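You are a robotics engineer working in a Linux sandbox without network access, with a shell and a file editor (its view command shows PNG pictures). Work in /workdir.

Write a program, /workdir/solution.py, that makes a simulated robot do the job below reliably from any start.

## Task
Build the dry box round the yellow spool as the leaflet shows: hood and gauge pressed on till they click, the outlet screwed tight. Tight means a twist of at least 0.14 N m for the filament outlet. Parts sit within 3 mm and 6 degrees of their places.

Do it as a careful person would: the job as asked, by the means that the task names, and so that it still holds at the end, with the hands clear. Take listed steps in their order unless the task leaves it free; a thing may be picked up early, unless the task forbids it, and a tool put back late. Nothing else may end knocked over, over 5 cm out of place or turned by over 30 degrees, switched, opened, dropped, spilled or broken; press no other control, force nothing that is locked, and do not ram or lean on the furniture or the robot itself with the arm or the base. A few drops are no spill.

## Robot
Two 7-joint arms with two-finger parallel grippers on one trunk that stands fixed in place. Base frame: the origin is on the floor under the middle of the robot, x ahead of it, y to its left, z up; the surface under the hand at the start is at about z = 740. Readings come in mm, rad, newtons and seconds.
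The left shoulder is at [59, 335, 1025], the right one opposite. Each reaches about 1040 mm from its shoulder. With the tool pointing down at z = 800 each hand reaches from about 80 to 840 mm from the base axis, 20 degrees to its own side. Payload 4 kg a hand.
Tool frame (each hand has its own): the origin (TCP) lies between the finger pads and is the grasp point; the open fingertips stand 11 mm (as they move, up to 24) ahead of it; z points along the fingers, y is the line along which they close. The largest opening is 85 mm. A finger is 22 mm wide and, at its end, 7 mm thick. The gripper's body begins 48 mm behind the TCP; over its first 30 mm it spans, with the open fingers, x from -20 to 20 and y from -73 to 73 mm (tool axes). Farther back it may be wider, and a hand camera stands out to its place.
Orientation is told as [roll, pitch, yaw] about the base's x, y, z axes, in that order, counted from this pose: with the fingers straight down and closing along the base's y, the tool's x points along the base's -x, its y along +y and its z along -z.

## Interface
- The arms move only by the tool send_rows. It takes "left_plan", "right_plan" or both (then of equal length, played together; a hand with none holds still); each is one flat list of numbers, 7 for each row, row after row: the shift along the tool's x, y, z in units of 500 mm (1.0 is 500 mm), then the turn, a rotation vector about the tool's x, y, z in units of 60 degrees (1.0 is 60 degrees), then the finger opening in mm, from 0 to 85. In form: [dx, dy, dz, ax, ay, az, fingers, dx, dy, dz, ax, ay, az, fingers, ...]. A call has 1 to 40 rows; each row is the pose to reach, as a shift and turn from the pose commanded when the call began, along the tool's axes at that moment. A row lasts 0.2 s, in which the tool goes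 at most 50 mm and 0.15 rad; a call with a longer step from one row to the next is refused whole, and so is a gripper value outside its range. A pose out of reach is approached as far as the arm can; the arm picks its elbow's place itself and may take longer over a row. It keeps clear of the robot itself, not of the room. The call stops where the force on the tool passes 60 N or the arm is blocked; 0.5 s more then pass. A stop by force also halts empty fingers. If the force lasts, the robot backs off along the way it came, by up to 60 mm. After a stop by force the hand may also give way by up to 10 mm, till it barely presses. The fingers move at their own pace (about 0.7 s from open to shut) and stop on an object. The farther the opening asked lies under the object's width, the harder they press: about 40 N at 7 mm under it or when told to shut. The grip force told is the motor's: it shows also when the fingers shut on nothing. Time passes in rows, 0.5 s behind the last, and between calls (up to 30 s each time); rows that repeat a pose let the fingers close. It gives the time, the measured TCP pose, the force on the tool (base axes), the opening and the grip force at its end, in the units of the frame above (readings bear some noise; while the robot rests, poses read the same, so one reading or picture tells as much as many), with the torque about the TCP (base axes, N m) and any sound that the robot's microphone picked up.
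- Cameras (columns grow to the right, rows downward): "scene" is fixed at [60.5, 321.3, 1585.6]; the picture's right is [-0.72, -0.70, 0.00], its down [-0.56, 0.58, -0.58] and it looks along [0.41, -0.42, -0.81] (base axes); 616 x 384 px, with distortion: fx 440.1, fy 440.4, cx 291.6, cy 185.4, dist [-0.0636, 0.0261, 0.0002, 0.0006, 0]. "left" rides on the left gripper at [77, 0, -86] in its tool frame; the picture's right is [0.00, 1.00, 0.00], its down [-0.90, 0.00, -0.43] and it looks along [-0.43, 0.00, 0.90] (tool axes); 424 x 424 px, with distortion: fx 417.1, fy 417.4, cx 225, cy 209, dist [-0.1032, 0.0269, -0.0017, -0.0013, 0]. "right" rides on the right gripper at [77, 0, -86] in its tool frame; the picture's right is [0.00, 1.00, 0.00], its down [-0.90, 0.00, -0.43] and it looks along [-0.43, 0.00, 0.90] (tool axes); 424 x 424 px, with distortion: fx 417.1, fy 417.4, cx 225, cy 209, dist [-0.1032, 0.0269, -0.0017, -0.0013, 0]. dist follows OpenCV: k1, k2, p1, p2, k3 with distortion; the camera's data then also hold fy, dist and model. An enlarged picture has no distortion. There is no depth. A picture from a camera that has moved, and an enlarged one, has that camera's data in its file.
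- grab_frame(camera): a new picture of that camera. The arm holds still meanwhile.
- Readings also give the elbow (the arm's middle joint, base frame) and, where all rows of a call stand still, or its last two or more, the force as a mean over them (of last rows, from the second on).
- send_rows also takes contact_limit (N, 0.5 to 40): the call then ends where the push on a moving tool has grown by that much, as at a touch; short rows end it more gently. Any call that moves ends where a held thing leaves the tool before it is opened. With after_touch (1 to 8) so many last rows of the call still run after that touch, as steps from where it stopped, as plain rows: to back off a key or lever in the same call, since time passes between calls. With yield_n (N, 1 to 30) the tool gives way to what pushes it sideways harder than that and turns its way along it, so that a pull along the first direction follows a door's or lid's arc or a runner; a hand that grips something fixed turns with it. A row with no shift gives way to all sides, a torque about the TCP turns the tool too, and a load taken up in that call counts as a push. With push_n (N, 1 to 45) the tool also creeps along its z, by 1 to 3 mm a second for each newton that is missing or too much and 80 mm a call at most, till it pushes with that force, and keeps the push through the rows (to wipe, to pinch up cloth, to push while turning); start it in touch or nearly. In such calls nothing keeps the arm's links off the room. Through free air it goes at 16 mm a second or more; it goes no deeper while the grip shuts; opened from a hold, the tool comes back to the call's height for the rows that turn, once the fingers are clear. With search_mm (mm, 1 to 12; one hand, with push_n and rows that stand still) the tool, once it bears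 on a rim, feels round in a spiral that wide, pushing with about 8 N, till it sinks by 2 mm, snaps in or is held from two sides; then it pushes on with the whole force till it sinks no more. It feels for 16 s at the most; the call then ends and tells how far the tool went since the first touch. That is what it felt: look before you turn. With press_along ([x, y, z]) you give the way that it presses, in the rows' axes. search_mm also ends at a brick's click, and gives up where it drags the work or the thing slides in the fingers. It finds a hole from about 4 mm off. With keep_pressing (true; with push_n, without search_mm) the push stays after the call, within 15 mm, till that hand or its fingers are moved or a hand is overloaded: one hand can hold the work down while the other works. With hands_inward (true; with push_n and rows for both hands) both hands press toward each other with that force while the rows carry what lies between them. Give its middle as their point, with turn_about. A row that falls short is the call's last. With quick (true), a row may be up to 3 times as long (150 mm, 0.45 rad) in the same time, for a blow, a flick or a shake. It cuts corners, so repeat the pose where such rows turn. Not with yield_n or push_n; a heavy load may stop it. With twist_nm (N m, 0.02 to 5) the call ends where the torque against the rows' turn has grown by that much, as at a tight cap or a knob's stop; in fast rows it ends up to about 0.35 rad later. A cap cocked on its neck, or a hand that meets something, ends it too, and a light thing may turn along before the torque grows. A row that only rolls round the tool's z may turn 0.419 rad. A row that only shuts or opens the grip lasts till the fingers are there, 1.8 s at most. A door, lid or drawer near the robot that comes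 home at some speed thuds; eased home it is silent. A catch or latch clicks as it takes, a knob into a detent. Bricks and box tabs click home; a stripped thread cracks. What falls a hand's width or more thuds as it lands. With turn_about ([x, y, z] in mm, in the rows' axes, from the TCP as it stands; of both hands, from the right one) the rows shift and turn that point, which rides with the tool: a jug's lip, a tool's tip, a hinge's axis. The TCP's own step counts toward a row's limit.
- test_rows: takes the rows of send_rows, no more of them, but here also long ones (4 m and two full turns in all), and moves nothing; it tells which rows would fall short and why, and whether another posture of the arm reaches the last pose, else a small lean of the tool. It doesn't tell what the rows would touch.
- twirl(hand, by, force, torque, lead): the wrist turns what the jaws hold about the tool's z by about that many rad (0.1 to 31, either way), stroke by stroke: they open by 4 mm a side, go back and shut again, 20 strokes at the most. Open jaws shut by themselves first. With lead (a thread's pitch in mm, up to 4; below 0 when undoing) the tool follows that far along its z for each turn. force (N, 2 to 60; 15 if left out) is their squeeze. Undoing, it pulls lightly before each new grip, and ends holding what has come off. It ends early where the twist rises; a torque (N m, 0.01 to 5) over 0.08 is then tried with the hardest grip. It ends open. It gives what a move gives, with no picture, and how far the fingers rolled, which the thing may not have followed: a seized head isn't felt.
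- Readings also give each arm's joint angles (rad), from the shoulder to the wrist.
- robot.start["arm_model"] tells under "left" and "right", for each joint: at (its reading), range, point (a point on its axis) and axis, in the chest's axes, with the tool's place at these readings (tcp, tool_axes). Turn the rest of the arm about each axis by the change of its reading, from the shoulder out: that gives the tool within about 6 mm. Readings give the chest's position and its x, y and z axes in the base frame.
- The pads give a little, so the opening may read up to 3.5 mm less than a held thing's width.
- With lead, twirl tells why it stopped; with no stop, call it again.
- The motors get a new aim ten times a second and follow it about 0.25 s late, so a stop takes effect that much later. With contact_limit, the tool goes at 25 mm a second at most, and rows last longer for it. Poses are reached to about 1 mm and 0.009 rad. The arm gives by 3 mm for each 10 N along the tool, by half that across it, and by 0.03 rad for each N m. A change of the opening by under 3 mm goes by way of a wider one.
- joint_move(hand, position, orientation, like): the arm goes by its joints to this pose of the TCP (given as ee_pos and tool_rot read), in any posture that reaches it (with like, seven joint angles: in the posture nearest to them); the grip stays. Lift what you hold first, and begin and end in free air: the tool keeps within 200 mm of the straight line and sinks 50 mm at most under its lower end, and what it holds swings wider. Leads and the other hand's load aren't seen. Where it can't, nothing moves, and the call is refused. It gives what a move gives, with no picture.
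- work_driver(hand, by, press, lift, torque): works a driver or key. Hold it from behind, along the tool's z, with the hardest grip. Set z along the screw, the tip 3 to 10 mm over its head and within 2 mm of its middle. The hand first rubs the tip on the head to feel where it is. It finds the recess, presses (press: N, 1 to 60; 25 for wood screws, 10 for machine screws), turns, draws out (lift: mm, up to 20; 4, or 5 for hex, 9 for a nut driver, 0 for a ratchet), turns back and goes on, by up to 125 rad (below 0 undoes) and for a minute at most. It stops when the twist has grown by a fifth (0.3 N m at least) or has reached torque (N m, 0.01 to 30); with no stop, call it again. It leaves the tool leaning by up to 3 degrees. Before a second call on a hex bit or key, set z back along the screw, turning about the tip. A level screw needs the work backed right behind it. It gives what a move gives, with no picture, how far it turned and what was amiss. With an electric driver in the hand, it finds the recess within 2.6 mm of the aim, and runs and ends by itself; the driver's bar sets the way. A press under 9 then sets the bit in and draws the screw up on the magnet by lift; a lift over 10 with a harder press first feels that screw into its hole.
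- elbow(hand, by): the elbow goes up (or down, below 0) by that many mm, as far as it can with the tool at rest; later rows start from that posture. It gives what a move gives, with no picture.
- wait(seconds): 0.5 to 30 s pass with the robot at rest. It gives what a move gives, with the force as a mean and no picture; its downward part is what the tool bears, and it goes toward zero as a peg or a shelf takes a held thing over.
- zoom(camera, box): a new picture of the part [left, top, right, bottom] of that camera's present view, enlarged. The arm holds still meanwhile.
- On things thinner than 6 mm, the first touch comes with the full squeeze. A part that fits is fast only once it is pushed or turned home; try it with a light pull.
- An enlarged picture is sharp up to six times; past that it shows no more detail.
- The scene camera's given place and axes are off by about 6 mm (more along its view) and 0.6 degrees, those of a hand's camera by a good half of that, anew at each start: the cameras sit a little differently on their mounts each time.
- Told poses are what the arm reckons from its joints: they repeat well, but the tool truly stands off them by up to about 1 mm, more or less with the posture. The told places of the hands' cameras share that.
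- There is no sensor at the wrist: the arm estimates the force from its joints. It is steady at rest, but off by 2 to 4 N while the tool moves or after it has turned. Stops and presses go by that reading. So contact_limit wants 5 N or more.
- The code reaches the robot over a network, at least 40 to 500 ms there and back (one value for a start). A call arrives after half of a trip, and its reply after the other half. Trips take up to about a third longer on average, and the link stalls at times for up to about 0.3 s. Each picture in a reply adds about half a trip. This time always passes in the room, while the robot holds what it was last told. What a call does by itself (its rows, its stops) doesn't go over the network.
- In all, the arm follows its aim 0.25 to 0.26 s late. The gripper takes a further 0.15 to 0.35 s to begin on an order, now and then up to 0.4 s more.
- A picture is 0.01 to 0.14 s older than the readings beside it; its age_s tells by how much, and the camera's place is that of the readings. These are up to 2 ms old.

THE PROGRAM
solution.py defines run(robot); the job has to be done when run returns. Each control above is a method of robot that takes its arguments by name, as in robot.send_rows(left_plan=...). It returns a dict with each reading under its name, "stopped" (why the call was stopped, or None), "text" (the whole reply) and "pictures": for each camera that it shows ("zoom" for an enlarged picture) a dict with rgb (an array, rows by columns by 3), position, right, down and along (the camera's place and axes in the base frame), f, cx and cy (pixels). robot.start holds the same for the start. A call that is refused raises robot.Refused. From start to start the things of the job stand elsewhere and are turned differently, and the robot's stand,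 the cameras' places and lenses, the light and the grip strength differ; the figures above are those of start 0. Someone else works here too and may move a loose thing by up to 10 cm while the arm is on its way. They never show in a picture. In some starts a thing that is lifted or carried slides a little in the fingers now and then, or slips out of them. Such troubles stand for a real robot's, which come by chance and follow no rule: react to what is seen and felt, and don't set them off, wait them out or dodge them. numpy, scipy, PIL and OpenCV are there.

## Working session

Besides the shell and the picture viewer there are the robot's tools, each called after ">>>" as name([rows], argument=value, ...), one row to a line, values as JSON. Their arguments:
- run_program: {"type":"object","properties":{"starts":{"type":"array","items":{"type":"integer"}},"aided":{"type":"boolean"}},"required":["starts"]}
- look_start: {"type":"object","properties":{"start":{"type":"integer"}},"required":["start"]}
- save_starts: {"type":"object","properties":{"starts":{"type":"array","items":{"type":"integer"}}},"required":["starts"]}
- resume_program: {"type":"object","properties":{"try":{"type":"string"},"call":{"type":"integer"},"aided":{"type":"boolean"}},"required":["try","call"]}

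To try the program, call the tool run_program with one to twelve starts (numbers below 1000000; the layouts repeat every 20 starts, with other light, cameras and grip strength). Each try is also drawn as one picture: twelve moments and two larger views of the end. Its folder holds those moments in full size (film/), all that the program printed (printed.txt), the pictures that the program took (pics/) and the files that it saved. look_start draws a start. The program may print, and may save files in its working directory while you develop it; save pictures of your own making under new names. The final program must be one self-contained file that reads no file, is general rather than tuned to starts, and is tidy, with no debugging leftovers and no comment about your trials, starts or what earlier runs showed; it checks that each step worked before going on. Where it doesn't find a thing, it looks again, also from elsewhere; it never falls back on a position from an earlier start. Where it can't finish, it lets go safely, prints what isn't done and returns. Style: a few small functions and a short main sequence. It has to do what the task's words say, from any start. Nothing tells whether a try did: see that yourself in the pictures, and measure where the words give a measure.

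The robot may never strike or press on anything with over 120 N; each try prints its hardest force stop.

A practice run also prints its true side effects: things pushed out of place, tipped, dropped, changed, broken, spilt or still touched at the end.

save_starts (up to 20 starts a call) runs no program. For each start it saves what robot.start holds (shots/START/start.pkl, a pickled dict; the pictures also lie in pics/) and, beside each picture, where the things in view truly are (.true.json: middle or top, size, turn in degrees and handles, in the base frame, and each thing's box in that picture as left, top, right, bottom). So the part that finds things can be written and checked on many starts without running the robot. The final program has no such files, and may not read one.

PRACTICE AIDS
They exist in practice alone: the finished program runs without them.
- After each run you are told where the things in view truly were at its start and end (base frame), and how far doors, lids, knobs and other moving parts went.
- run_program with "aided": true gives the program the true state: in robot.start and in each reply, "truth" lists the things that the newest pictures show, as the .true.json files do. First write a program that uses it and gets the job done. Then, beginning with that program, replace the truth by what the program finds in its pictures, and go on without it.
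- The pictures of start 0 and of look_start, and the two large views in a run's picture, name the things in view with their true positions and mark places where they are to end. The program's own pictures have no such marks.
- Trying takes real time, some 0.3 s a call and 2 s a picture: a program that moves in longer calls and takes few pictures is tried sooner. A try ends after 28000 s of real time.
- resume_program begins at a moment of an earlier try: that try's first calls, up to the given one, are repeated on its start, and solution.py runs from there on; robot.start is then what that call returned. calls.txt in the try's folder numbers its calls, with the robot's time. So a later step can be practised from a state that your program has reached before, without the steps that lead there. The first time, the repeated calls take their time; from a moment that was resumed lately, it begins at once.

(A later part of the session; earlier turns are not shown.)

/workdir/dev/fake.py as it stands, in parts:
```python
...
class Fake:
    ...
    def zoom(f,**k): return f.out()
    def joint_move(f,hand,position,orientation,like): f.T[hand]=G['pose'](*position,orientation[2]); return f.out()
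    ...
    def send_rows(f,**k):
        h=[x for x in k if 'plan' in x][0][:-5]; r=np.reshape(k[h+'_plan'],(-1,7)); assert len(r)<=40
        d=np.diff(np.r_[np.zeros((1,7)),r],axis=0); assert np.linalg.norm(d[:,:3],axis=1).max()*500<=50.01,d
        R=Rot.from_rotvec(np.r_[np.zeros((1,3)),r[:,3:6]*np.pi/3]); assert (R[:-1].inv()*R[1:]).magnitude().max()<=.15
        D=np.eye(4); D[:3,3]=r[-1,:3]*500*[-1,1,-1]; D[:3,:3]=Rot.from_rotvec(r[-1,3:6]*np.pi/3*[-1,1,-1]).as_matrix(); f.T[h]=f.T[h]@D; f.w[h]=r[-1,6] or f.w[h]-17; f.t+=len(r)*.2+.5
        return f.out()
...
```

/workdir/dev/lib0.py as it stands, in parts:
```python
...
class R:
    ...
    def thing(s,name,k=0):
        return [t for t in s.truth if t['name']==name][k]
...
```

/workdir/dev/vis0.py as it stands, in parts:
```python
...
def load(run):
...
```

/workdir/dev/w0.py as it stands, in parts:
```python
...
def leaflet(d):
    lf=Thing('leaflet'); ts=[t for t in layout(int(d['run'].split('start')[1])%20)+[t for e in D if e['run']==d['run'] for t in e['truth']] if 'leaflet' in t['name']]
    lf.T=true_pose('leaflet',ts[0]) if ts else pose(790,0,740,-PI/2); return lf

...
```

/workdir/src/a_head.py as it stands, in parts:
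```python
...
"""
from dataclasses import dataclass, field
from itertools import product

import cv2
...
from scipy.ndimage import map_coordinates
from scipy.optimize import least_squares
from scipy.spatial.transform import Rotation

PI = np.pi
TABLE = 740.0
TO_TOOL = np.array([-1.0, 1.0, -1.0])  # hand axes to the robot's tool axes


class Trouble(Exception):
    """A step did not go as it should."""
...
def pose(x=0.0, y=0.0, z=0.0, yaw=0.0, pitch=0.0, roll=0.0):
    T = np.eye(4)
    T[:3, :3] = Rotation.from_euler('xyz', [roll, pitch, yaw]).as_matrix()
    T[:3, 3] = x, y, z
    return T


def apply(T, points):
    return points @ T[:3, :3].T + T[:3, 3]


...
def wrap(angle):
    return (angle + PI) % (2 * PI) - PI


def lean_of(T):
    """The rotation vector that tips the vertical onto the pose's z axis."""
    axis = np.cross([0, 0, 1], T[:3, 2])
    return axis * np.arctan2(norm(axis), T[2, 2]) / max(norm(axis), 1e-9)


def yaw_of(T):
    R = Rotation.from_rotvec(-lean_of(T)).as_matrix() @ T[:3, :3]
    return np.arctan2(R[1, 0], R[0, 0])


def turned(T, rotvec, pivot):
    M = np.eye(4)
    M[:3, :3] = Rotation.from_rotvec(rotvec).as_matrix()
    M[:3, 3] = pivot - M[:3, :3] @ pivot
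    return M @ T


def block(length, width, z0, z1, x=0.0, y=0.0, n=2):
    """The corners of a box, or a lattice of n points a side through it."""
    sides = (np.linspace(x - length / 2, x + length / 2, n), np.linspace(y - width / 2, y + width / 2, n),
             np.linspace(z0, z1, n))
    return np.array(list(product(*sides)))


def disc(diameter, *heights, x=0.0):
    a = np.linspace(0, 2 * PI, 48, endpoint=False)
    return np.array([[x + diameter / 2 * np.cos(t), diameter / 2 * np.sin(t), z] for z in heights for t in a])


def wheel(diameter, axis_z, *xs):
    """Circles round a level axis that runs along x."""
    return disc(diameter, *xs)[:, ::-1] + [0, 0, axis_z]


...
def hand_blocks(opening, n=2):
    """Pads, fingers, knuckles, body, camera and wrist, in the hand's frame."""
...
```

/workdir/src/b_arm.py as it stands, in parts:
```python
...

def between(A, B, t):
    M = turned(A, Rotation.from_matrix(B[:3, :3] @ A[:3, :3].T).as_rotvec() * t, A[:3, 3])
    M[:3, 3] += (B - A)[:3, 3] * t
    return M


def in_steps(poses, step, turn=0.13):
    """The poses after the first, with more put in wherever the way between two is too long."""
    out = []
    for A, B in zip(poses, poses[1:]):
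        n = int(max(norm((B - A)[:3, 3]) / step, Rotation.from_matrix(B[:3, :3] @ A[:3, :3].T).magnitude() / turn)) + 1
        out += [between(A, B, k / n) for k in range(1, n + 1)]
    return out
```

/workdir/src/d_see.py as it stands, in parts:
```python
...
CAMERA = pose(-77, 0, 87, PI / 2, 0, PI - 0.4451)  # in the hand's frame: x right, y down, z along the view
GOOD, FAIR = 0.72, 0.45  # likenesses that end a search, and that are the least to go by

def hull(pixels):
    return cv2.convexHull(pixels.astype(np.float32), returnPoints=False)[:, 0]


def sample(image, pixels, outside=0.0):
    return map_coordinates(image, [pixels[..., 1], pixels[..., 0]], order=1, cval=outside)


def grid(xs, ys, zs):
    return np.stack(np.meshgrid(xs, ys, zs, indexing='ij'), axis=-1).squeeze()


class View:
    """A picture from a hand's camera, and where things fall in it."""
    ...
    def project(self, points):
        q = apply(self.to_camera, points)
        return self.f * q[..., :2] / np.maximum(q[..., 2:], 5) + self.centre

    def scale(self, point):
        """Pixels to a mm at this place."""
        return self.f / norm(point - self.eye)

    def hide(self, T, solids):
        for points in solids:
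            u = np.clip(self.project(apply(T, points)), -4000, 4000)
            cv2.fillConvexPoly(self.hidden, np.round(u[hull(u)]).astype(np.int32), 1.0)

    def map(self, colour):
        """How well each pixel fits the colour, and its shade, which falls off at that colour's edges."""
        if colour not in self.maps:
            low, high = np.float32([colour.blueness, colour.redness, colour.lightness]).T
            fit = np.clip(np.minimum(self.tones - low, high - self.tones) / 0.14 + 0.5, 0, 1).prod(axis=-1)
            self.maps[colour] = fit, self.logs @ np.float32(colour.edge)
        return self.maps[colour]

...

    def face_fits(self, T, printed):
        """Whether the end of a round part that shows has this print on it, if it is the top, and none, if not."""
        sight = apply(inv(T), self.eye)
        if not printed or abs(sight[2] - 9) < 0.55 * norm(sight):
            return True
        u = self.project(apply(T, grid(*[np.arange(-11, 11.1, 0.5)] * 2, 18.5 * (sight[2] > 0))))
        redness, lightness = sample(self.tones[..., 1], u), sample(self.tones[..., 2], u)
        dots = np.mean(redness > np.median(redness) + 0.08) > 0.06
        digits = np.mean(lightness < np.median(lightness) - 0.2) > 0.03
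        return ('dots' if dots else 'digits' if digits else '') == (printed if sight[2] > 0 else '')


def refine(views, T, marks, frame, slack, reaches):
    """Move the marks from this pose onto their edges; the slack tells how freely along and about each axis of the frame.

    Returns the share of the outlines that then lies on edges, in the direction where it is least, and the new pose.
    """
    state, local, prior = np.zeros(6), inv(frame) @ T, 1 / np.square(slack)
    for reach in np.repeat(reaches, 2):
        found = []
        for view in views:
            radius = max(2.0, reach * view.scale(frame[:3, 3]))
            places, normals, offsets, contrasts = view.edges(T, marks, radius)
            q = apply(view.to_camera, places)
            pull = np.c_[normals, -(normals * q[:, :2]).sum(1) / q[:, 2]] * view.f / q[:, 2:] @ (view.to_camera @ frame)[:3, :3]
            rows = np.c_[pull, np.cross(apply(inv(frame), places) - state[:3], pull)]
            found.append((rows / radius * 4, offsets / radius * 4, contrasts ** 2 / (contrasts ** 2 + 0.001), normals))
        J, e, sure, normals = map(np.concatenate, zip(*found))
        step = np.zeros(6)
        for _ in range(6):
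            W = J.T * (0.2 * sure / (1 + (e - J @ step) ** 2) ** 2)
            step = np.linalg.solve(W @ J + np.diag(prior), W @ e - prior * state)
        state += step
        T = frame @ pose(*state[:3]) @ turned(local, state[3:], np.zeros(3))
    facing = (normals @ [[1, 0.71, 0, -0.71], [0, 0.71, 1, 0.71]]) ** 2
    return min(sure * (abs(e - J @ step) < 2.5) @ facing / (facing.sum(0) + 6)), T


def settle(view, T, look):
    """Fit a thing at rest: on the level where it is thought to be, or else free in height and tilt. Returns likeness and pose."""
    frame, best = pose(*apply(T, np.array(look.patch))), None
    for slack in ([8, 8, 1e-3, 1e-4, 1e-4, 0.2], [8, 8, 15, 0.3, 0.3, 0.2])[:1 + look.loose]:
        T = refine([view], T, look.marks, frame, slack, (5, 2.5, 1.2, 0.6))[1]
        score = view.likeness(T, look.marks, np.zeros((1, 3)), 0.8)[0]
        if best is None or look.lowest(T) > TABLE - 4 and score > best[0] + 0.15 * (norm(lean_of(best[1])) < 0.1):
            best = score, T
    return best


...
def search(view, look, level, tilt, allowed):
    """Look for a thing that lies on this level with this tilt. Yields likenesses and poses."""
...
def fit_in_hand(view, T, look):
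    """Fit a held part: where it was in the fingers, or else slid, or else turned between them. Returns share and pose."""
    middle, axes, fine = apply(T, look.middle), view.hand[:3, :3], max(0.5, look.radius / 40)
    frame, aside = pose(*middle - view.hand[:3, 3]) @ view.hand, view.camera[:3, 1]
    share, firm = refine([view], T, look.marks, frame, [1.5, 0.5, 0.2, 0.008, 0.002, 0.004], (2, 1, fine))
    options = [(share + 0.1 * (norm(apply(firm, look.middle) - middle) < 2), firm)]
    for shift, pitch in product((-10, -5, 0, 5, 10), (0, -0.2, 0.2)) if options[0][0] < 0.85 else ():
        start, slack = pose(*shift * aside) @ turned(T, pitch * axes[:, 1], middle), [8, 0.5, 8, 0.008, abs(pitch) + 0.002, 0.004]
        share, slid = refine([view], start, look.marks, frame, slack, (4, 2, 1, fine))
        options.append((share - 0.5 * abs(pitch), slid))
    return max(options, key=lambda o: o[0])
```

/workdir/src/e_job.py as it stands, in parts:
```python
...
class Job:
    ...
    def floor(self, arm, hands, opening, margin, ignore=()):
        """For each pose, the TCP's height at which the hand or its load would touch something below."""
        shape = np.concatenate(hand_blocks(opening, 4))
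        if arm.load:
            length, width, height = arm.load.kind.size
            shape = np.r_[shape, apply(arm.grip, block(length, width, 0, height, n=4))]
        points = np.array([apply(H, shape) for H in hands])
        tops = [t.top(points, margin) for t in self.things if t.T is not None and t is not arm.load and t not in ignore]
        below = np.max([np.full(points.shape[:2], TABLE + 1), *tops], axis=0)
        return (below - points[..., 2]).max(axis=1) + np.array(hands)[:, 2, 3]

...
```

```bash
cd /workdir; mkdir -p old && cp -r src old/src_aided; cd src; python - <<'E'
s=open('a_head.py').read()
s=s.replace("from dataclasses import dataclass, field\nfrom itertools import product\n","from dataclasses import dataclass, field, replace\nfrom itertools import chain, product\nfrom operator import itemgetter\n")
s=s.replace("from scipy.optimize import least_squares\n","")
s=s.replace("TO_TOOL = np.array([-1.0, 1.0, -1.0])  # hand axes to the robot's tool axes\n","TO_TOOL = np.array([-1.0, 1.0, -1.0])  # hand axes to the robot's tool axes\nfirst = itemgetter(0)\n")
s=s.replace('''def yaw_of(T):''','''def tilt_of(T):
    return np.arccos(np.clip(T[2, 2], -1, 1))


def yaw_of(T):''')
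s=s.replace('''def block(length''','''def between(A, B, t):
    M = turned(A, Rotation.from_matrix(B[:3, :3] @ A[:3, :3].T).as_rotvec() * t, A[:3, 3])
    M[:3, 3] += (B - A)[:3, 3] * t
    return M


def gap(A, B):
    return norm((B - A)[:3, 3])


def in_steps(poses, step, turn=0.13):
    """The poses after the first, with more put in wherever the way between two is too long."""
    out = []
    for A, B in zip(poses, poses[1:]):
        n = int(max(gap(A, B) / step, Rotation.from_matrix(B[:3, :3] @ A[:3, :3].T).magnitude() / turn)) + 1
        out += [between(A, B, k / n) for k in range(1, n + 1)]
    return out


def grid(xs, ys, zs):
    return np.stack(np.meshgrid(xs, ys, zs, indexing='ij'), axis=-1).squeeze()


def block(length''')
s=s.replace('''def wheel(diameter, axis_z, *xs):
    """Circles round a level axis that runs along x."""
    return disc(diameter, *xs)[:, ::-1] + [0, 0, axis_z]
''','''def wheel(diameter, axis_z, *offsets, axis='x'):
    """Circles round a level axis."""
    return disc(diameter, *offsets)[:, [2, 1, 0] if axis == 'x' else [0, 2, 1]] + [0, 0, axis_z]
''')
open('a_head.py','w').write(s)
E
git -C /workdir status >/dev/null 2>&1; rm b_arm.py c_parts.py d_look.py d_see.py e_job.py z_aided.py
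cat > b_things.py <<'E'
# ---------------------------------------------------------------- how the things look

@dataclass(frozen=True)
class Colour:
    """Tones are log ratios against the wood of the table."""
    edge: tuple             # weights of red, green and blue whose sum falls off at its edge
    blueness: tuple = (-9, 9)
    redness: tuple = (-9, 9)
    lightness: tuple = (-9, 9)
    either: bool = False    # whether what lies behind it is as often lighter as darker


WHITE = Colour((-0.4, 0, 1), (0.2, 0.85), (-9, 0.1), (0.05, 9))
PALE = Colour((-0.4, 0, 1), (-0.05, 0.85), (-9, 0.07), (-0.8, 9), either=True)
SLATE = Colour((-1, 0, 0.4), (0.25, 0.85), (-9, 0.1), (-9, -0.05))
DARK = Colour((-1, 0, 0.4), (-0.25, 0.85), (-9, 0.25), (-9, -0.12))
BLACK = Colour((-0.5, -0.5, 0), (-9, 9), (-9, 0.3), (-9, -0.1))
ORANGE = Colour((1, 0, -1), (-9, -0.35), (0.12, 0.75))
RED = Colour((1, -1, 0), (-9, 9), (0.42, 9))
BLUE = Colour((-1, 0, 1), (0.58, 9), either=True)
YELLOW = Colour((0, 1, -1), (-9, -0.45), (-9, 0.22))
BRASS = Colour((1, 0, -0.5), (-9, 9), (-9, 0.4), (-0.7, 9))
STEEL = Colour((-1, 0, 0.3))
HOLE = Colour((-0.3, -0.3, -0.3))


@dataclass
class Mark:
    """A convex piece of a thing. One without a colour only hides the others."""
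    colour: Colour
    points: np.ndarray


@dataclass
class Look:
    marks: list
    patch: tuple            # the middle of the patch of colour that gives the thing away
    radius: float           # of that patch
    colours: tuple          # of that patch
    headings: np.ndarray    # the yaws to try
    tilts: tuple = ()       # how it may lie when it has fallen, rolled about its x axis
    face: str = ''          # what shows on its top
    hollow: float = 0.0     # the share of the patch's radius that is a hole
    loose: bool = True      # whether it may come to lie anyhow

    @property
    def points(self):
        return np.concatenate([m.points for m in self.marks if m.colour])

    @property
    def middle(self):
        return (self.points.min(0) + self.points.max(0)) / 2

    def lowest(self, T):
        return apply(T, self.points)[:, 2].min()


def yaws(n, span):
    return np.arange(n) * span / n


def pad(side):
    """An open finger's pad, with its rounded tip."""
    rim = [(s * (6.13 + 4.82 * np.cos(a)), -6.18 - 4.82 * np.sin(a)) for s in (-1, 1) for a in np.linspace(0, PI / 2, 7)]
    return np.array([[x, side * y, z] for x, z in [*rim, (-10.95, 22), (10.95, 22)] for y in (42.6, 49.2)])


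FINGERS = [m for s in (-1, 1) for m in (Mark(STEEL, pad(s)), Mark(None, block(24, 12, 1, 34, 0, s * 54.5)),
                                        Mark(None, block(40, 32, 22, 50, 0, s * 57)))]
FORKS = [block(18, 6, 10, 40, x, y) for x in (-42, 42) for y in (-29, 29)]
HANDLE = block(35, 15.8, 175.5, 199.4, 4.5)
FALLEN = (0.4, 0.75, 1.15, PI / 2, PI)
LOOKS = {
    'base': Look([Mark(DARK, np.r_[block(167.5, 82.8, 1.2, 9), block(165.5, 80.8, 0, 10)]),
                  *[Mark(None, b) for b in (block(154, 70, 10, 19), *FORKS)]],
                 (0, 0, 10), 80, (SLATE,), yaws(48, PI), face='plate', loose=False),
    'stand': Look([Mark(BLACK, disc(9, 14))], (0, 0, 14), 5, (BLACK,), [0], loose=False),
    'pod': Look([Mark(PALE, np.r_[disc(43.9, 14.1, 17.3), disc(42.6, 18)]), Mark(ORANGE, disc(43.8, 0.6, 14))],
                (0, 0, 12), 22, (WHITE, ORANGE), [0], FALLEN, 'dots'),
    'roller': Look([*[Mark(RED, wheel(25.8, 13, 24.3 * s, 25 * s)) for s in (-1, 1)], Mark(RED, wheel(19.7, 13, -24.3, 24.3)),
                    *[Mark(None, wheel(8, 13, 25 * s, 32 * s)) for s in (-1, 1)]], (0, 0, 13), 25, (RED,), yaws(18, PI)),
    'spool': Look([*[Mark(BLACK, wheel(139.8, 70, 20 * s, 22 * s, axis='y')) for s in (-1, 1)],
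                   Mark(YELLOW, wheel(122.3, 70, -20, 20, axis='y'))], (0, 0, 90), 55, (YELLOW,), yaws(36, PI)),
    'hood': Look([Mark(WHITE, disc(48.75, 175.5, 178, x=-50)), Mark(HOLE, disc(38.2, 178, x=-50)),
                  Mark(BRASS, disc(21.3, 175.5, 178.8, x=54.5)), Mark(BLACK, HANDLE)],
                 (-50, 0, 178), 25, (WHITE,), yaws(72, 2 * PI), hollow=0.72),
    'gauge': Look([Mark(PALE, np.r_[disc(45.1, 8.5, 18.6), disc(44.4, 19)]), Mark(PALE, disc(38, 0.7, 8.5))],
                  (0, 0, 12), 22, (WHITE,), [0], FALLEN, 'digits'),
    'outlet': Look([Mark(BLUE, disc(26.1, 8.9, 19.8)), Mark(BLACK, disc(10.2, 27, 29.8)), Mark(None, disc(11, 19.8, 26)),
                    Mark(BRASS, disc(8.5, 0, 8.9))], (0, 0, 14), 13, (BLUE,), [0], (0.75, PI / 2, 2.35, PI)),
}


# ---------------------------------------------------------------- how the things are handled

def turns(n, axis_z=0.0, pitches=(0,), rolls=(0,)):
    """Even turns about the vertical, each with these tips about a point at the given height."""
    return [pose(z=axis_z, yaw=a, pitch=b, roll=c) @ pose(z=-axis_z) for a, b, c in product(yaws(n, 2 * PI), pitches, rolls)]


@dataclass
class Kind:
    size: tuple                 # length, width and height
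    grasp: tuple = (0, 0, 0)    # where the TCP holds it
    turns: list = None          # turns that leave it the same
    width: float = 0.0          # between the pads
    release: float = 0.0        # the opening that lets it go
    over: float = 45.0          # this high above its seat it clears the work
    entry: float = 12.0         # from this high above its seat it may touch
    creep: float = 2.5          # the length of one step down from there
    click: float = 0.0          # if it clicks home: the hardest push to try, in N
    play: float = 2.0           # if not: how far above its seat it may come to bear
    pace: float = 21.0          # how far it is carried in one row
    rest: float = 0.0           # its underside above the table, as it is laid out
    solids: list = None         # what it takes up, where one box is too rough


KINDS = {
    'base': Kind((168, 84, 40), solids=[block(168, 84, 0, 16), *FORKS]),
    'leaflet': Kind((420, 193, 265)),
    'chock': Kind((112, 64, 26)),
    'stand': Kind((36, 36, 14)),
    'pod': Kind((44, 44, 18), (0, 0, 30), turns(24), 44, 52, 45, 9),
    'roller': Kind((64, 26, 26), (0, 0, 32), turns(2, 13, rolls=(0, -0.22, 0.22)), 20, 27, 35, 13),
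    'spool': Kind((140, 44, 140), (0, 0, 128), turns(2, 70, (0, -0.3, 0.3, -0.55, 0.55)), 44, 62, 35, 9,
                  play=5, pace=11, rest=7, solids=[wheel(140, 70, -22, 22, axis='y')]),
    'hood': Kind((161, 77, 200), (4, 0, 202.5), turns(1), 16, 40, 176, 14, click=24, solids=[block(161, 77, 0, 179), HANDLE]),
    'gauge': Kind((45, 45, 19), (0, 0, 31.5), turns(24), 45, 55, 45, 11, 1.4, click=10),
    'outlet': Kind((26, 26, 31), (0, 0, 32), turns(24), 26, 36, 40, 7, 1.4),
}


@dataclass(eq=False)
class Thing:
    name: str
    host: 'Thing' = None                        # what it goes onto
    seats: list = field(default_factory=list)   # its equally good places, in the host's frame
    seat: np.ndarray = None                     # the one that it has been fitted to
    seen: np.ndarray = None                     # till then: where it was last seen

    @property
    def kind(self):
        return KINDS[self.name]

    @property
    def T(self):
        return self.seen if self.seat is None else self.host.T @ self.seat

    @T.setter
    def T(self, T):
        if self.seat is None:
            self.seen = T
        else:
            self.host.T = T @ inv(self.seat)

    def top(self, points, margin):
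        """How high it reaches at each of these places, if it is widened by the margin."""
        (length, width, height), T = self.kind.size, self.T
        level, tops = pose(*T[:3, 3], yaw_of(T)), np.full(points.shape[:-1], -np.inf)
        x, y, _ = np.moveaxis(apply(inv(level), points), -1, 0)
        if self.name == 'leaflet':  # its origin is under its front edge, from where it leans back
            return np.where((abs(x) < length / 2 + margin) & (y > -margin), TABLE + np.minimum(2 * (y + margin), height), tops)
        for solid in self.kind.solids or [block(length, width, 0, height)]:
            corners = apply(inv(level) @ T, solid)
            (x0, y0, _), (x1, y1, z1) = corners.min(0) - margin, corners.max(0) + [margin, margin, T[2, 3]]
            tops = np.where((x > x0) & (x < x1) & (y > y0) & (y < y1), np.maximum(tops, z1), tops)
        return tops


def kit():
    """The base, and the parts in the order of the leaflet."""
    base = Thing('base')
    hood = Thing('hood', base, [pose(z=10, yaw=a) for a in (0, PI)])
    return base, [
        Thing('pod', base, [pose(z=10, yaw=a + b) for a in (-PI / 2, PI / 2) for b in (0, -0.25, 0.25)]),
        *[Thing('roller', base, [pose(x, 0, 21, a) for x in (-42, 42) for a in (-PI / 2, PI / 2)]) for _ in range(2)],
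        Thing('spool', base, [pose(z=32) @ turn for turn in KINDS['spool'].turns]),
        hood,
        Thing('gauge', hood, [pose(-50, 0, 171.5, a + b) for a in (0, PI) for b in (0, -0.3, 0.3, -0.6, 0.6)]),
        Thing('outlet', hood, [pose(54.4, 0, 177, a + PI / 4) for a in (0, PI)])]


E
cp ../old/src_aided/d_see.py c_see.py; python - <<'E'
s=open('c_see.py').read()
s=s.replace("GOOD, FAIR = 0.72, 0.45","GOOD, FAIR = 0.72, 0.52")
s=s.replace('''def grid(xs, ys, zs):
    return np.stack(np.meshgrid(xs, ys, zs, indexing='ij'), axis=-1).squeeze()


''','')
s=s.replace('''    def hide(self, T, solids):
        for points in solids:
            u = np.clip(self.project(apply(T, points)), -4000, 4000)
            cv2.fillConvexPoly(self.hidden, np.round(u[hull(u)]).astype(np.int32), 1.0)
''','''    def hide(self, T, marks):
        for mark in marks:
            u = np.clip(self.project(apply(T, mark.points)), -4000, 4000)
            cv2.fillConvexPoly(self.hidden, np.round(u[hull(u)]).astype(np.int32), float(mark.colour is not HOLE))
''')
old=s[s.index("    def face_fits"):s.index("def refine")]
s=s.replace(old,'''    def face_fits(self, T, face):
        """Whether the side of a thing that is turned to the camera shows this face, if it is the top, and else none."""
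        sight = apply(inv(T), self.eye)
        if face == 'plate':
            u = self.project(apply(T, block(150, 66, 10, 10, n=12)))
            return np.mean(sample(self.tones[..., 2], u, -1) < -0.35) > 0.3
        if not face or abs(sight[2] - 9) < 0.55 * norm(sight):
            return True
        u = self.project(apply(T, grid(*[np.arange(-11, 11.1, 0.5)] * 2, 18.5 * (sight[2] > 0))))
        redness, lightness = sample(self.tones[..., 1], u), sample(self.tones[..., 2], u)
        dots = np.mean(redness > np.median(redness) + 0.08) > 0.06
        digits = np.mean(lightness < np.median(lightness) - 0.2) > 0.03
        return ('dots' if dots else 'digits' if digits else '') == (face if sight[2] > 0 else '')


''')
s=s.replace("radius = max(2.0, reach * view.scale(frame[:3, 3]))","radius = max(2.0, reach * view.scale(apply(T, marks[0].points.mean(0))))")
s=s.replace("score > best[0] + 0.15 * (norm(lean_of(best[1])) < 0.1)","score > best[0] + 0.15 * (tilt_of(best[1]) < 0.1)")
s=s.replace("key=lambda o: o[0]","key=first")
s=s.rstrip()+'''


def find_mount(views):
    """The camera's true pose on the hand, from where the open fingers show in its pictures."""
    starts = [pose(*CAMERA[:3, :2] @ shift) for shift in product((-4, 0, 4), repeat=2)]
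    T = max((refine(views, T, FINGERS, T @ CAMERA, [4] * 3 + [1e-4] * 3, (4, 2, 1)) for T in starts), key=first)[1]
    return inv(refine(views, T, FINGERS, T @ CAMERA, [4] * 3 + [0.006] * 3, (2, 1, 0.5, 0.4, 0.4))[1]) @ CAMERA


def find_leaflet(views):
    """The line on the table with paper behind it and none before it or beside it. Returns likeness and pose."""
    places = grid(np.arange(400, 900, 5), np.arange(-550, 550, 5), TABLE)
    seen = [sample(1 - v.hidden, v.project(places)) for v in views]
    paper = sum(s * sample(v.map(WHITE)[0], v.project(places)) for s, v in zip(seen, views)) / (sum(seen) + 0.01)
    options = []
    for yaw in np.arange(-0.5, 0.51, 0.04) - PI / 2:
        x, y, _ = np.moveaxis(apply(pose(yaw=-yaw), grid(*[np.arange(-250, 251, 5)] * 2, 0)), -1, 0)
        inner = (abs(x) < 210) & (y > 0) & (y < 30)
        outer = (abs(x) < 240) & (abs(y) < 30) & ~inner
        response = cv2.filter2D(paper, -1, inner / inner.sum() - outer / outer.sum(), borderType=cv2.BORDER_CONSTANT)
        options.append((response.max(), pose(*places.reshape(-1, 3)[response.argmax()], yaw)))
    return max(options, key=first)


'''
open('c_see.py','w').write(s)
E
cat > d_arm.py <<'E'
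# ---------------------------------------------------------------- the arms

class Arm:
    """One arm: its readings, its reach, its basic moves and its camera."""
    UPPER, FORE, WRIST, REACH = 420.8, 314.3, 310.0, 718.0

    def __init__(self, robot, name):
        self.robot, self.name = robot, name
        self.side = s = 1 if name == 'left' else -1
        self.shoulder = np.array([60.0, 330.0 * s, 1025.0])
        self.parking = pose(380, 520 * s, 1100, 1.6 * s)
        self.vantages = [pose(x, y * s, 1170, yaw * s, 0.1) for x, y, yaw in (
            (350, 250, 0.15), (350, 40, -0.1), (450, 330, 1.3), (560, 120, 2.6), (450, 330, -1.2))]
        self.mount, self.wood = CAMERA, np.full(3, 150.0)
        self.load, self.grip = None, np.eye(4)  # what is held, and its pose in the hand
        self.heard = []
        self.read(robot.start)
        self.aim, self.opening = self.T, 85.0

    def read(self, reply):
        roll, pitch, yaw = reply[f'{self.name}_tool_rot']
        self.T = pose(*reply[f'{self.name}_ee_pos'], yaw, pitch, roll)
        self.lift_force = reply.get(f'{self.name}_mean force', reply[f'{self.name}_contact_force'])[2]
        self.width = reply[f'{self.name}_gripper_width']
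        self.joints = reply[f'{self.name}_joint angles']
        self.heard += [s for line in reply['text'].splitlines() if line.startswith('heard:')
                       for s in line[6:].strip().split(', ')]
        return reply

    # ---- reach

    def azimuth(self, T):
        return np.arctan2(*(T[:3, 3] - self.shoulder)[1::-1])

    def twist(self, T):
        """The hand's yaw against the arm's plane; the last joint stops near 0 and 2 pi."""
        return (yaw_of(T) - self.azimuth(T)) % (2 * PI)

    def stretch(self, T):
        return norm(T[:3, 3] + self.WRIST * T[:3, 2] - self.shoulder)

    def reaches(self, T):
        v, d = T[:3, 3] + self.WRIST * T[:3, 2] - self.shoulder, self.stretch(T)
        if d > self.REACH:
            return False
        bend = np.arccos(np.clip((self.FORE ** 2 + d * d - self.UPPER ** 2) / (2 * self.FORE * d), -1, 1))
        rise = np.arcsin(v[2] / d) - bend
        forearm = np.r_[v[:2] / norm(v[:2]) * np.cos(rise), np.sin(rise)]
        return -forearm @ T[:3, 2] > np.cos(1.97)

    def leaned(self, T):
        """The pose, leaned about the foot of the load as far as it takes to be in reach."""
        a, pivot = self.azimuth(T), (T @ self.grip)[:3, 3]
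        for angle in np.arange(0, 0.7, 0.005):
            L = turned(T, angle * np.array([np.sin(a), -np.cos(a), 0]), pivot)
            if self.reaches(L):
                break
        return L

    def contorted(self):
        """Whether the elbow has wandered far from the plain elbow-up posture."""
        return max(abs(self.joints[2]), abs(self.joints[0] + self.side * self.azimuth(self.T))) > 1.3

    # ---- moves

    def sweep(self, goal, bow):
        """Poses from here to the goal, bowed aside, turning the way round that the wrist allows."""
        now = PI - self.side * self.joints[6]
        now += wrap(self.twist(self.aim) - now)
        turn, a, b = self.twist(goal) - now, self.aim[:3, 3], goal[:3, 3]
        if abs(wrap(turn)) < 0.15:
            turn = wrap(turn)
        poses = []
        for t in np.linspace(0, 1, int(max((norm((b - a)[:2]) + norm(bow)) / 20, abs(turn) / 0.12)) + 2):
            p = a + (b - a) * t + 4 * t * (1 - t) * bow
            T = pose(*p, self.azimuth(pose(*p)) + now + turn * t)
            poses.append(turned(T, lean_of(self.aim) * (1 - t) + lean_of(goal) * t, p))
        return np.array(poses)

    def follow(self, poses, opening=None, pressing=False, **options):
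        """Play the poses as rows. Tells whether a touch that was asked for has ended them."""
        self.opening = self.opening if opening is None else opening
        for i in range(0, len(poses), 40):
            rows = []
            for T in poses[i:i + 40]:
                D = inv(self.aim) @ T
                turn = Rotation.from_matrix(D[:3, :3]).as_rotvec()
                rows += [*(D[:3, 3] * TO_TOOL / 500), *(turn * TO_TOOL / (PI / 3)), self.opening]
            reply = self.read(self.robot.send_rows(**{f'{self.name}_plan': [float(v) for v in rows]}, **options))
            if reply['stopped']:
                self.aim = self.T
                if 'contact_limit' not in options:
                    raise Trouble(reply['stopped'].split(';')[0])
                return True
            self.aim = T
        if not pressing:  # in free air the measured pose keeps the reckoned aim from drifting
            self.aim = between(self.aim, self.T, 0.5)
        return False

    def go(self, *goals, step=None, **options):
        """Straight through the goals, leaning where the arm is too short, and come to rest."""
        step = step or (self.load.kind.pace if self.load else 42)
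        poses = [self.leaned(T) for T in in_steps([self.aim, *goals], step)]
        return self.follow(in_steps([self.aim, *poses, poses[-1]], 48, 0.145), **options)

    def fingers(self, opening, **options):
        self.follow([self.aim] * 2, opening, **options)

    def swing_to(self, T):
        """Go by the joints into the plain elbow-up posture."""
        like = [-self.side * self.azimuth(T), 0.3, 0, 1.4, 0, 1.4, self.side * (PI - self.twist(T))]
        angles = Rotation.from_matrix(T[:3, :3]).as_euler('xyz').tolist()
        self.read(self.robot.joint_move(hand=self.name, position=T[:3, 3].tolist(), orientation=angles, like=np.array(like).tolist()))
        self.aim = self.T

    # ---- the camera

    def picture(self, box=(0, 0, 424, 424)):
        return self.read(self.robot.zoom(camera=self.name, box=[int(b) for b in box]))['pictures']['zoom']

    def view_of(self, picture, past_load=True):
        """The picture, seen from where the hand stands now, without what the fingers and their load hide."""
        hand = self.T.copy()
        hand[:3, :3] = np.transpose([picture[k] for k in ('right', 'down', 'along')]) @ CAMERA[:3, :3].T
        view = View(picture, hand, self.mount, self.wood)
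        if self.load and past_load:
            view.hide(hand @ self.grip, LOOKS[self.load.name].marks)
        view.hide(hand, [Mark(None, b) for b in hand_blocks(self.width)[:6]])
        return view

    def look(self, points=None, margin=18, past_load=True):
        """The whole view, or an enlarged one of these points."""
        if points is None:
            return self.view_of(self.picture(), past_load)
        lens, q = self.robot.start['pictures'][self.name], apply(inv(self.T @ self.mount), points)
        u = np.clip(0.97 * lens['f'] * q[:, :2] / np.maximum(q[:, 2:], 20) + [lens['cx'], lens['cy']], 0, 424)
        half = np.clip(np.ptp(u, axis=0).max() / 2 + margin * lens['f'] / norm(q.mean(0)), 36, 212)
        middle = np.clip((u.min(0) + u.max(0)) / 2, half, 424 - half)
        return self.view_of(self.picture([*middle - half, *middle + half]), past_load)

    def finger_pictures(self):
        return [self.picture((left, 264, left + 160, 424)) for left in (0, 264)]

    def take_wood(self, picture):
        """Take the table's colour in this picture as the measure of all others."""
        view = self.view_of(picture)
        u = view.project(block(300, 600, TABLE, TABLE, 450, n=30))
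        rgb = np.transpose([sample(view.rgb[..., c], u) for c in range(3)])[sample(view.hidden, u, 1) == 0] * self.wood
        self.wood = np.median(rgb[rgb[:, 0] > min(1.3, np.median(rgb[:, 0] / (rgb[:, 2] + 1))) * rgb[:, 2]], axis=0)


E
cat > e_scene.py <<'E'
# ---------------------------------------------------------------- what stands where

class Scene:
    def __init__(self):
        self.base, self.parts = kit()
        self.leaflet, self.chock, self.stand = Thing('leaflet'), Thing('chock'), Thing('stand')

    def known(self):
        return [t for t in (self.base, *self.parts, self.leaflet, self.chock, self.stand) if t.T is not None]

    def built(self):
        return [self.base] + [p for p in self.parts if p.seat is not None]

    def floor(self, arm, hands, opening, margin, ignore=()):
        """For each pose, the TCP's height at which the hand or its load would touch something below."""
        shape = np.concatenate(hand_blocks(opening, 4))
        if arm.load:
            length, width, height = arm.load.kind.size
            shape = np.r_[shape, apply(arm.grip, block(length, width, 0, height, n=4))]
        points = np.array([apply(H, shape) for H in hands])
        tops = [t.top(points, margin) for t in self.known() if t is not arm.load and t not in ignore]
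        below = np.max([np.full(points.shape[:2], TABLE + 1), *tops], axis=0)
        return (below - points[..., 2]).max(axis=1) + np.array(hands)[:, 2, 3]

    def look_of(self, thing):
        """How the thing looks with what has been fitted onto it."""
        look = LOOKS[thing.name]
        covers = [Mark(None, apply(p.seat, m.points)) for p in self.parts if p.host is thing and p.seat is not None
                  for m in LOOKS[p.name].marks]
        return replace(look, marks=look.marks + covers, loose=look.loose and thing.seat is None)

    def may_be(self, thing, place, eye):
        """Whether what shows at this place is neither a drawing on the leaflet nor another part."""
        sight = np.linspace(eye, place, 30)
        if self.leaflet.T is not None and (self.leaflet.top(sight, 0) > sight[:, 2]).any():
            return False
        others = [p for p in self.parts if p is not thing and p.T is not None and p.kind.size[2] < 40]
        return thing.kind.size[2] >= 40 or all(norm(apply(p.T, LOOKS[p.name].middle) - place) > 20 for p in others)

    def sightings(self, view, thing):
        """The ways in which the thing may lie in this picture, on the table or on its host, the upright ones first."""
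        look, host = self.look_of(thing), thing.host
        for tilt in (0, *look.tilts):
            if thing.seat is None:
                yield from search(view, look, TABLE + thing.kind.rest, tilt, lambda p: self.may_be(thing, p, view.eye))
            if host and host.T is not None and thing.T is not None:
                yield from search(view, look, (host.T @ thing.seats[0])[2, 3], tilt,
                                  lambda p: host.top(p, 10) > 0 and self.may_be(thing, p, view.eye))

    def examine(self, arm, thing, T):
        """Look closely for the thing at about this pose. Returns likeness and pose."""
        look, best = self.look_of(thing), (0, None)
        view = arm.look(apply(T, look.points))
        for score, T in chain([settle(view, T, look)], self.sightings(view, thing)):
            if score > best[0] and self.may_be(thing, apply(T, look.middle), view.eye) and view.face_fits(T, look.face):
                best = score, T
                if score > GOOD and tilt_of(T) < 0.1:
                    break
        return best

    def find(self, arm, view, thing):
        """Search a whole view for the thing, and examine the likeliest places. Returns likeness and pose."""
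        best, tried = (0, None), []
        for score, T in sorted(self.sightings(view, thing), key=first, reverse=True):
            u = view.project(apply(T, LOOKS[thing.name].middle))
            if score > 0.45 and best[0] < GOOD and len(tried) < 3 and all(norm(u - v) > 20 for v in tried):
                tried.append(u)
                best = max(best, self.examine(arm, thing, T), key=first)
        return best

    def spot(self, arm, thing):
        """Look for the thing where it was, and else in the whole view. Tells whether it is found."""
        best = self.examine(arm, thing, thing.T)
        if best[0] < GOOD:
            best = max(best, self.find(arm, arm.look(), thing), key=first)
        if best[0] > FAIR:
            thing.T = best[1]
        return best[0] > FAIR

    def track(self, arm, host):
        """Measure a host anew by what shows of it beside the fingers and the parts. Tells whether it is still there."""
        look = self.look_of(host)
        view = arm.look(apply(host.T, look.points))
        frame = pose(*apply(host.T, look.middle))
        share, T = refine([view], host.T, look.marks, frame, [4, 4, 1e-3, 1e-4, 1e-4, 0.05], (4, 2, 1, 0.6))
        if share > 0.4:
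            host.T = T
        return share > 0.4

    def check_grip(self, arm):
        """Make sure that the part is still held, and measure how it sits in the fingers."""
        look = LOOKS[arm.load.name]
        view = arm.look(apply(arm.T @ arm.grip, look.points), 14, past_load=False)
        if arm.width < 8:
            raise Trouble('it has slipped out')
        share, T = fit_in_hand(view, view.hand @ arm.grip, look)
        if share > 0.3:
            arm.grip = inv(view.hand) @ T

    def sits_well(self, arm, part, seat):
        """Whether the part is seen in its seat."""
        self.track(arm, part.host)
        look, T = LOOKS[part.name], part.host.T @ seat
        score, seen = settle(arm.look(apply(T, look.points), 12), T, look)
        return score > 0.4 and norm(apply(seen, look.points) - apply(T, look.points), axis=1).max() < 2 + part.kind.play


E
```

```text
(no output)
```

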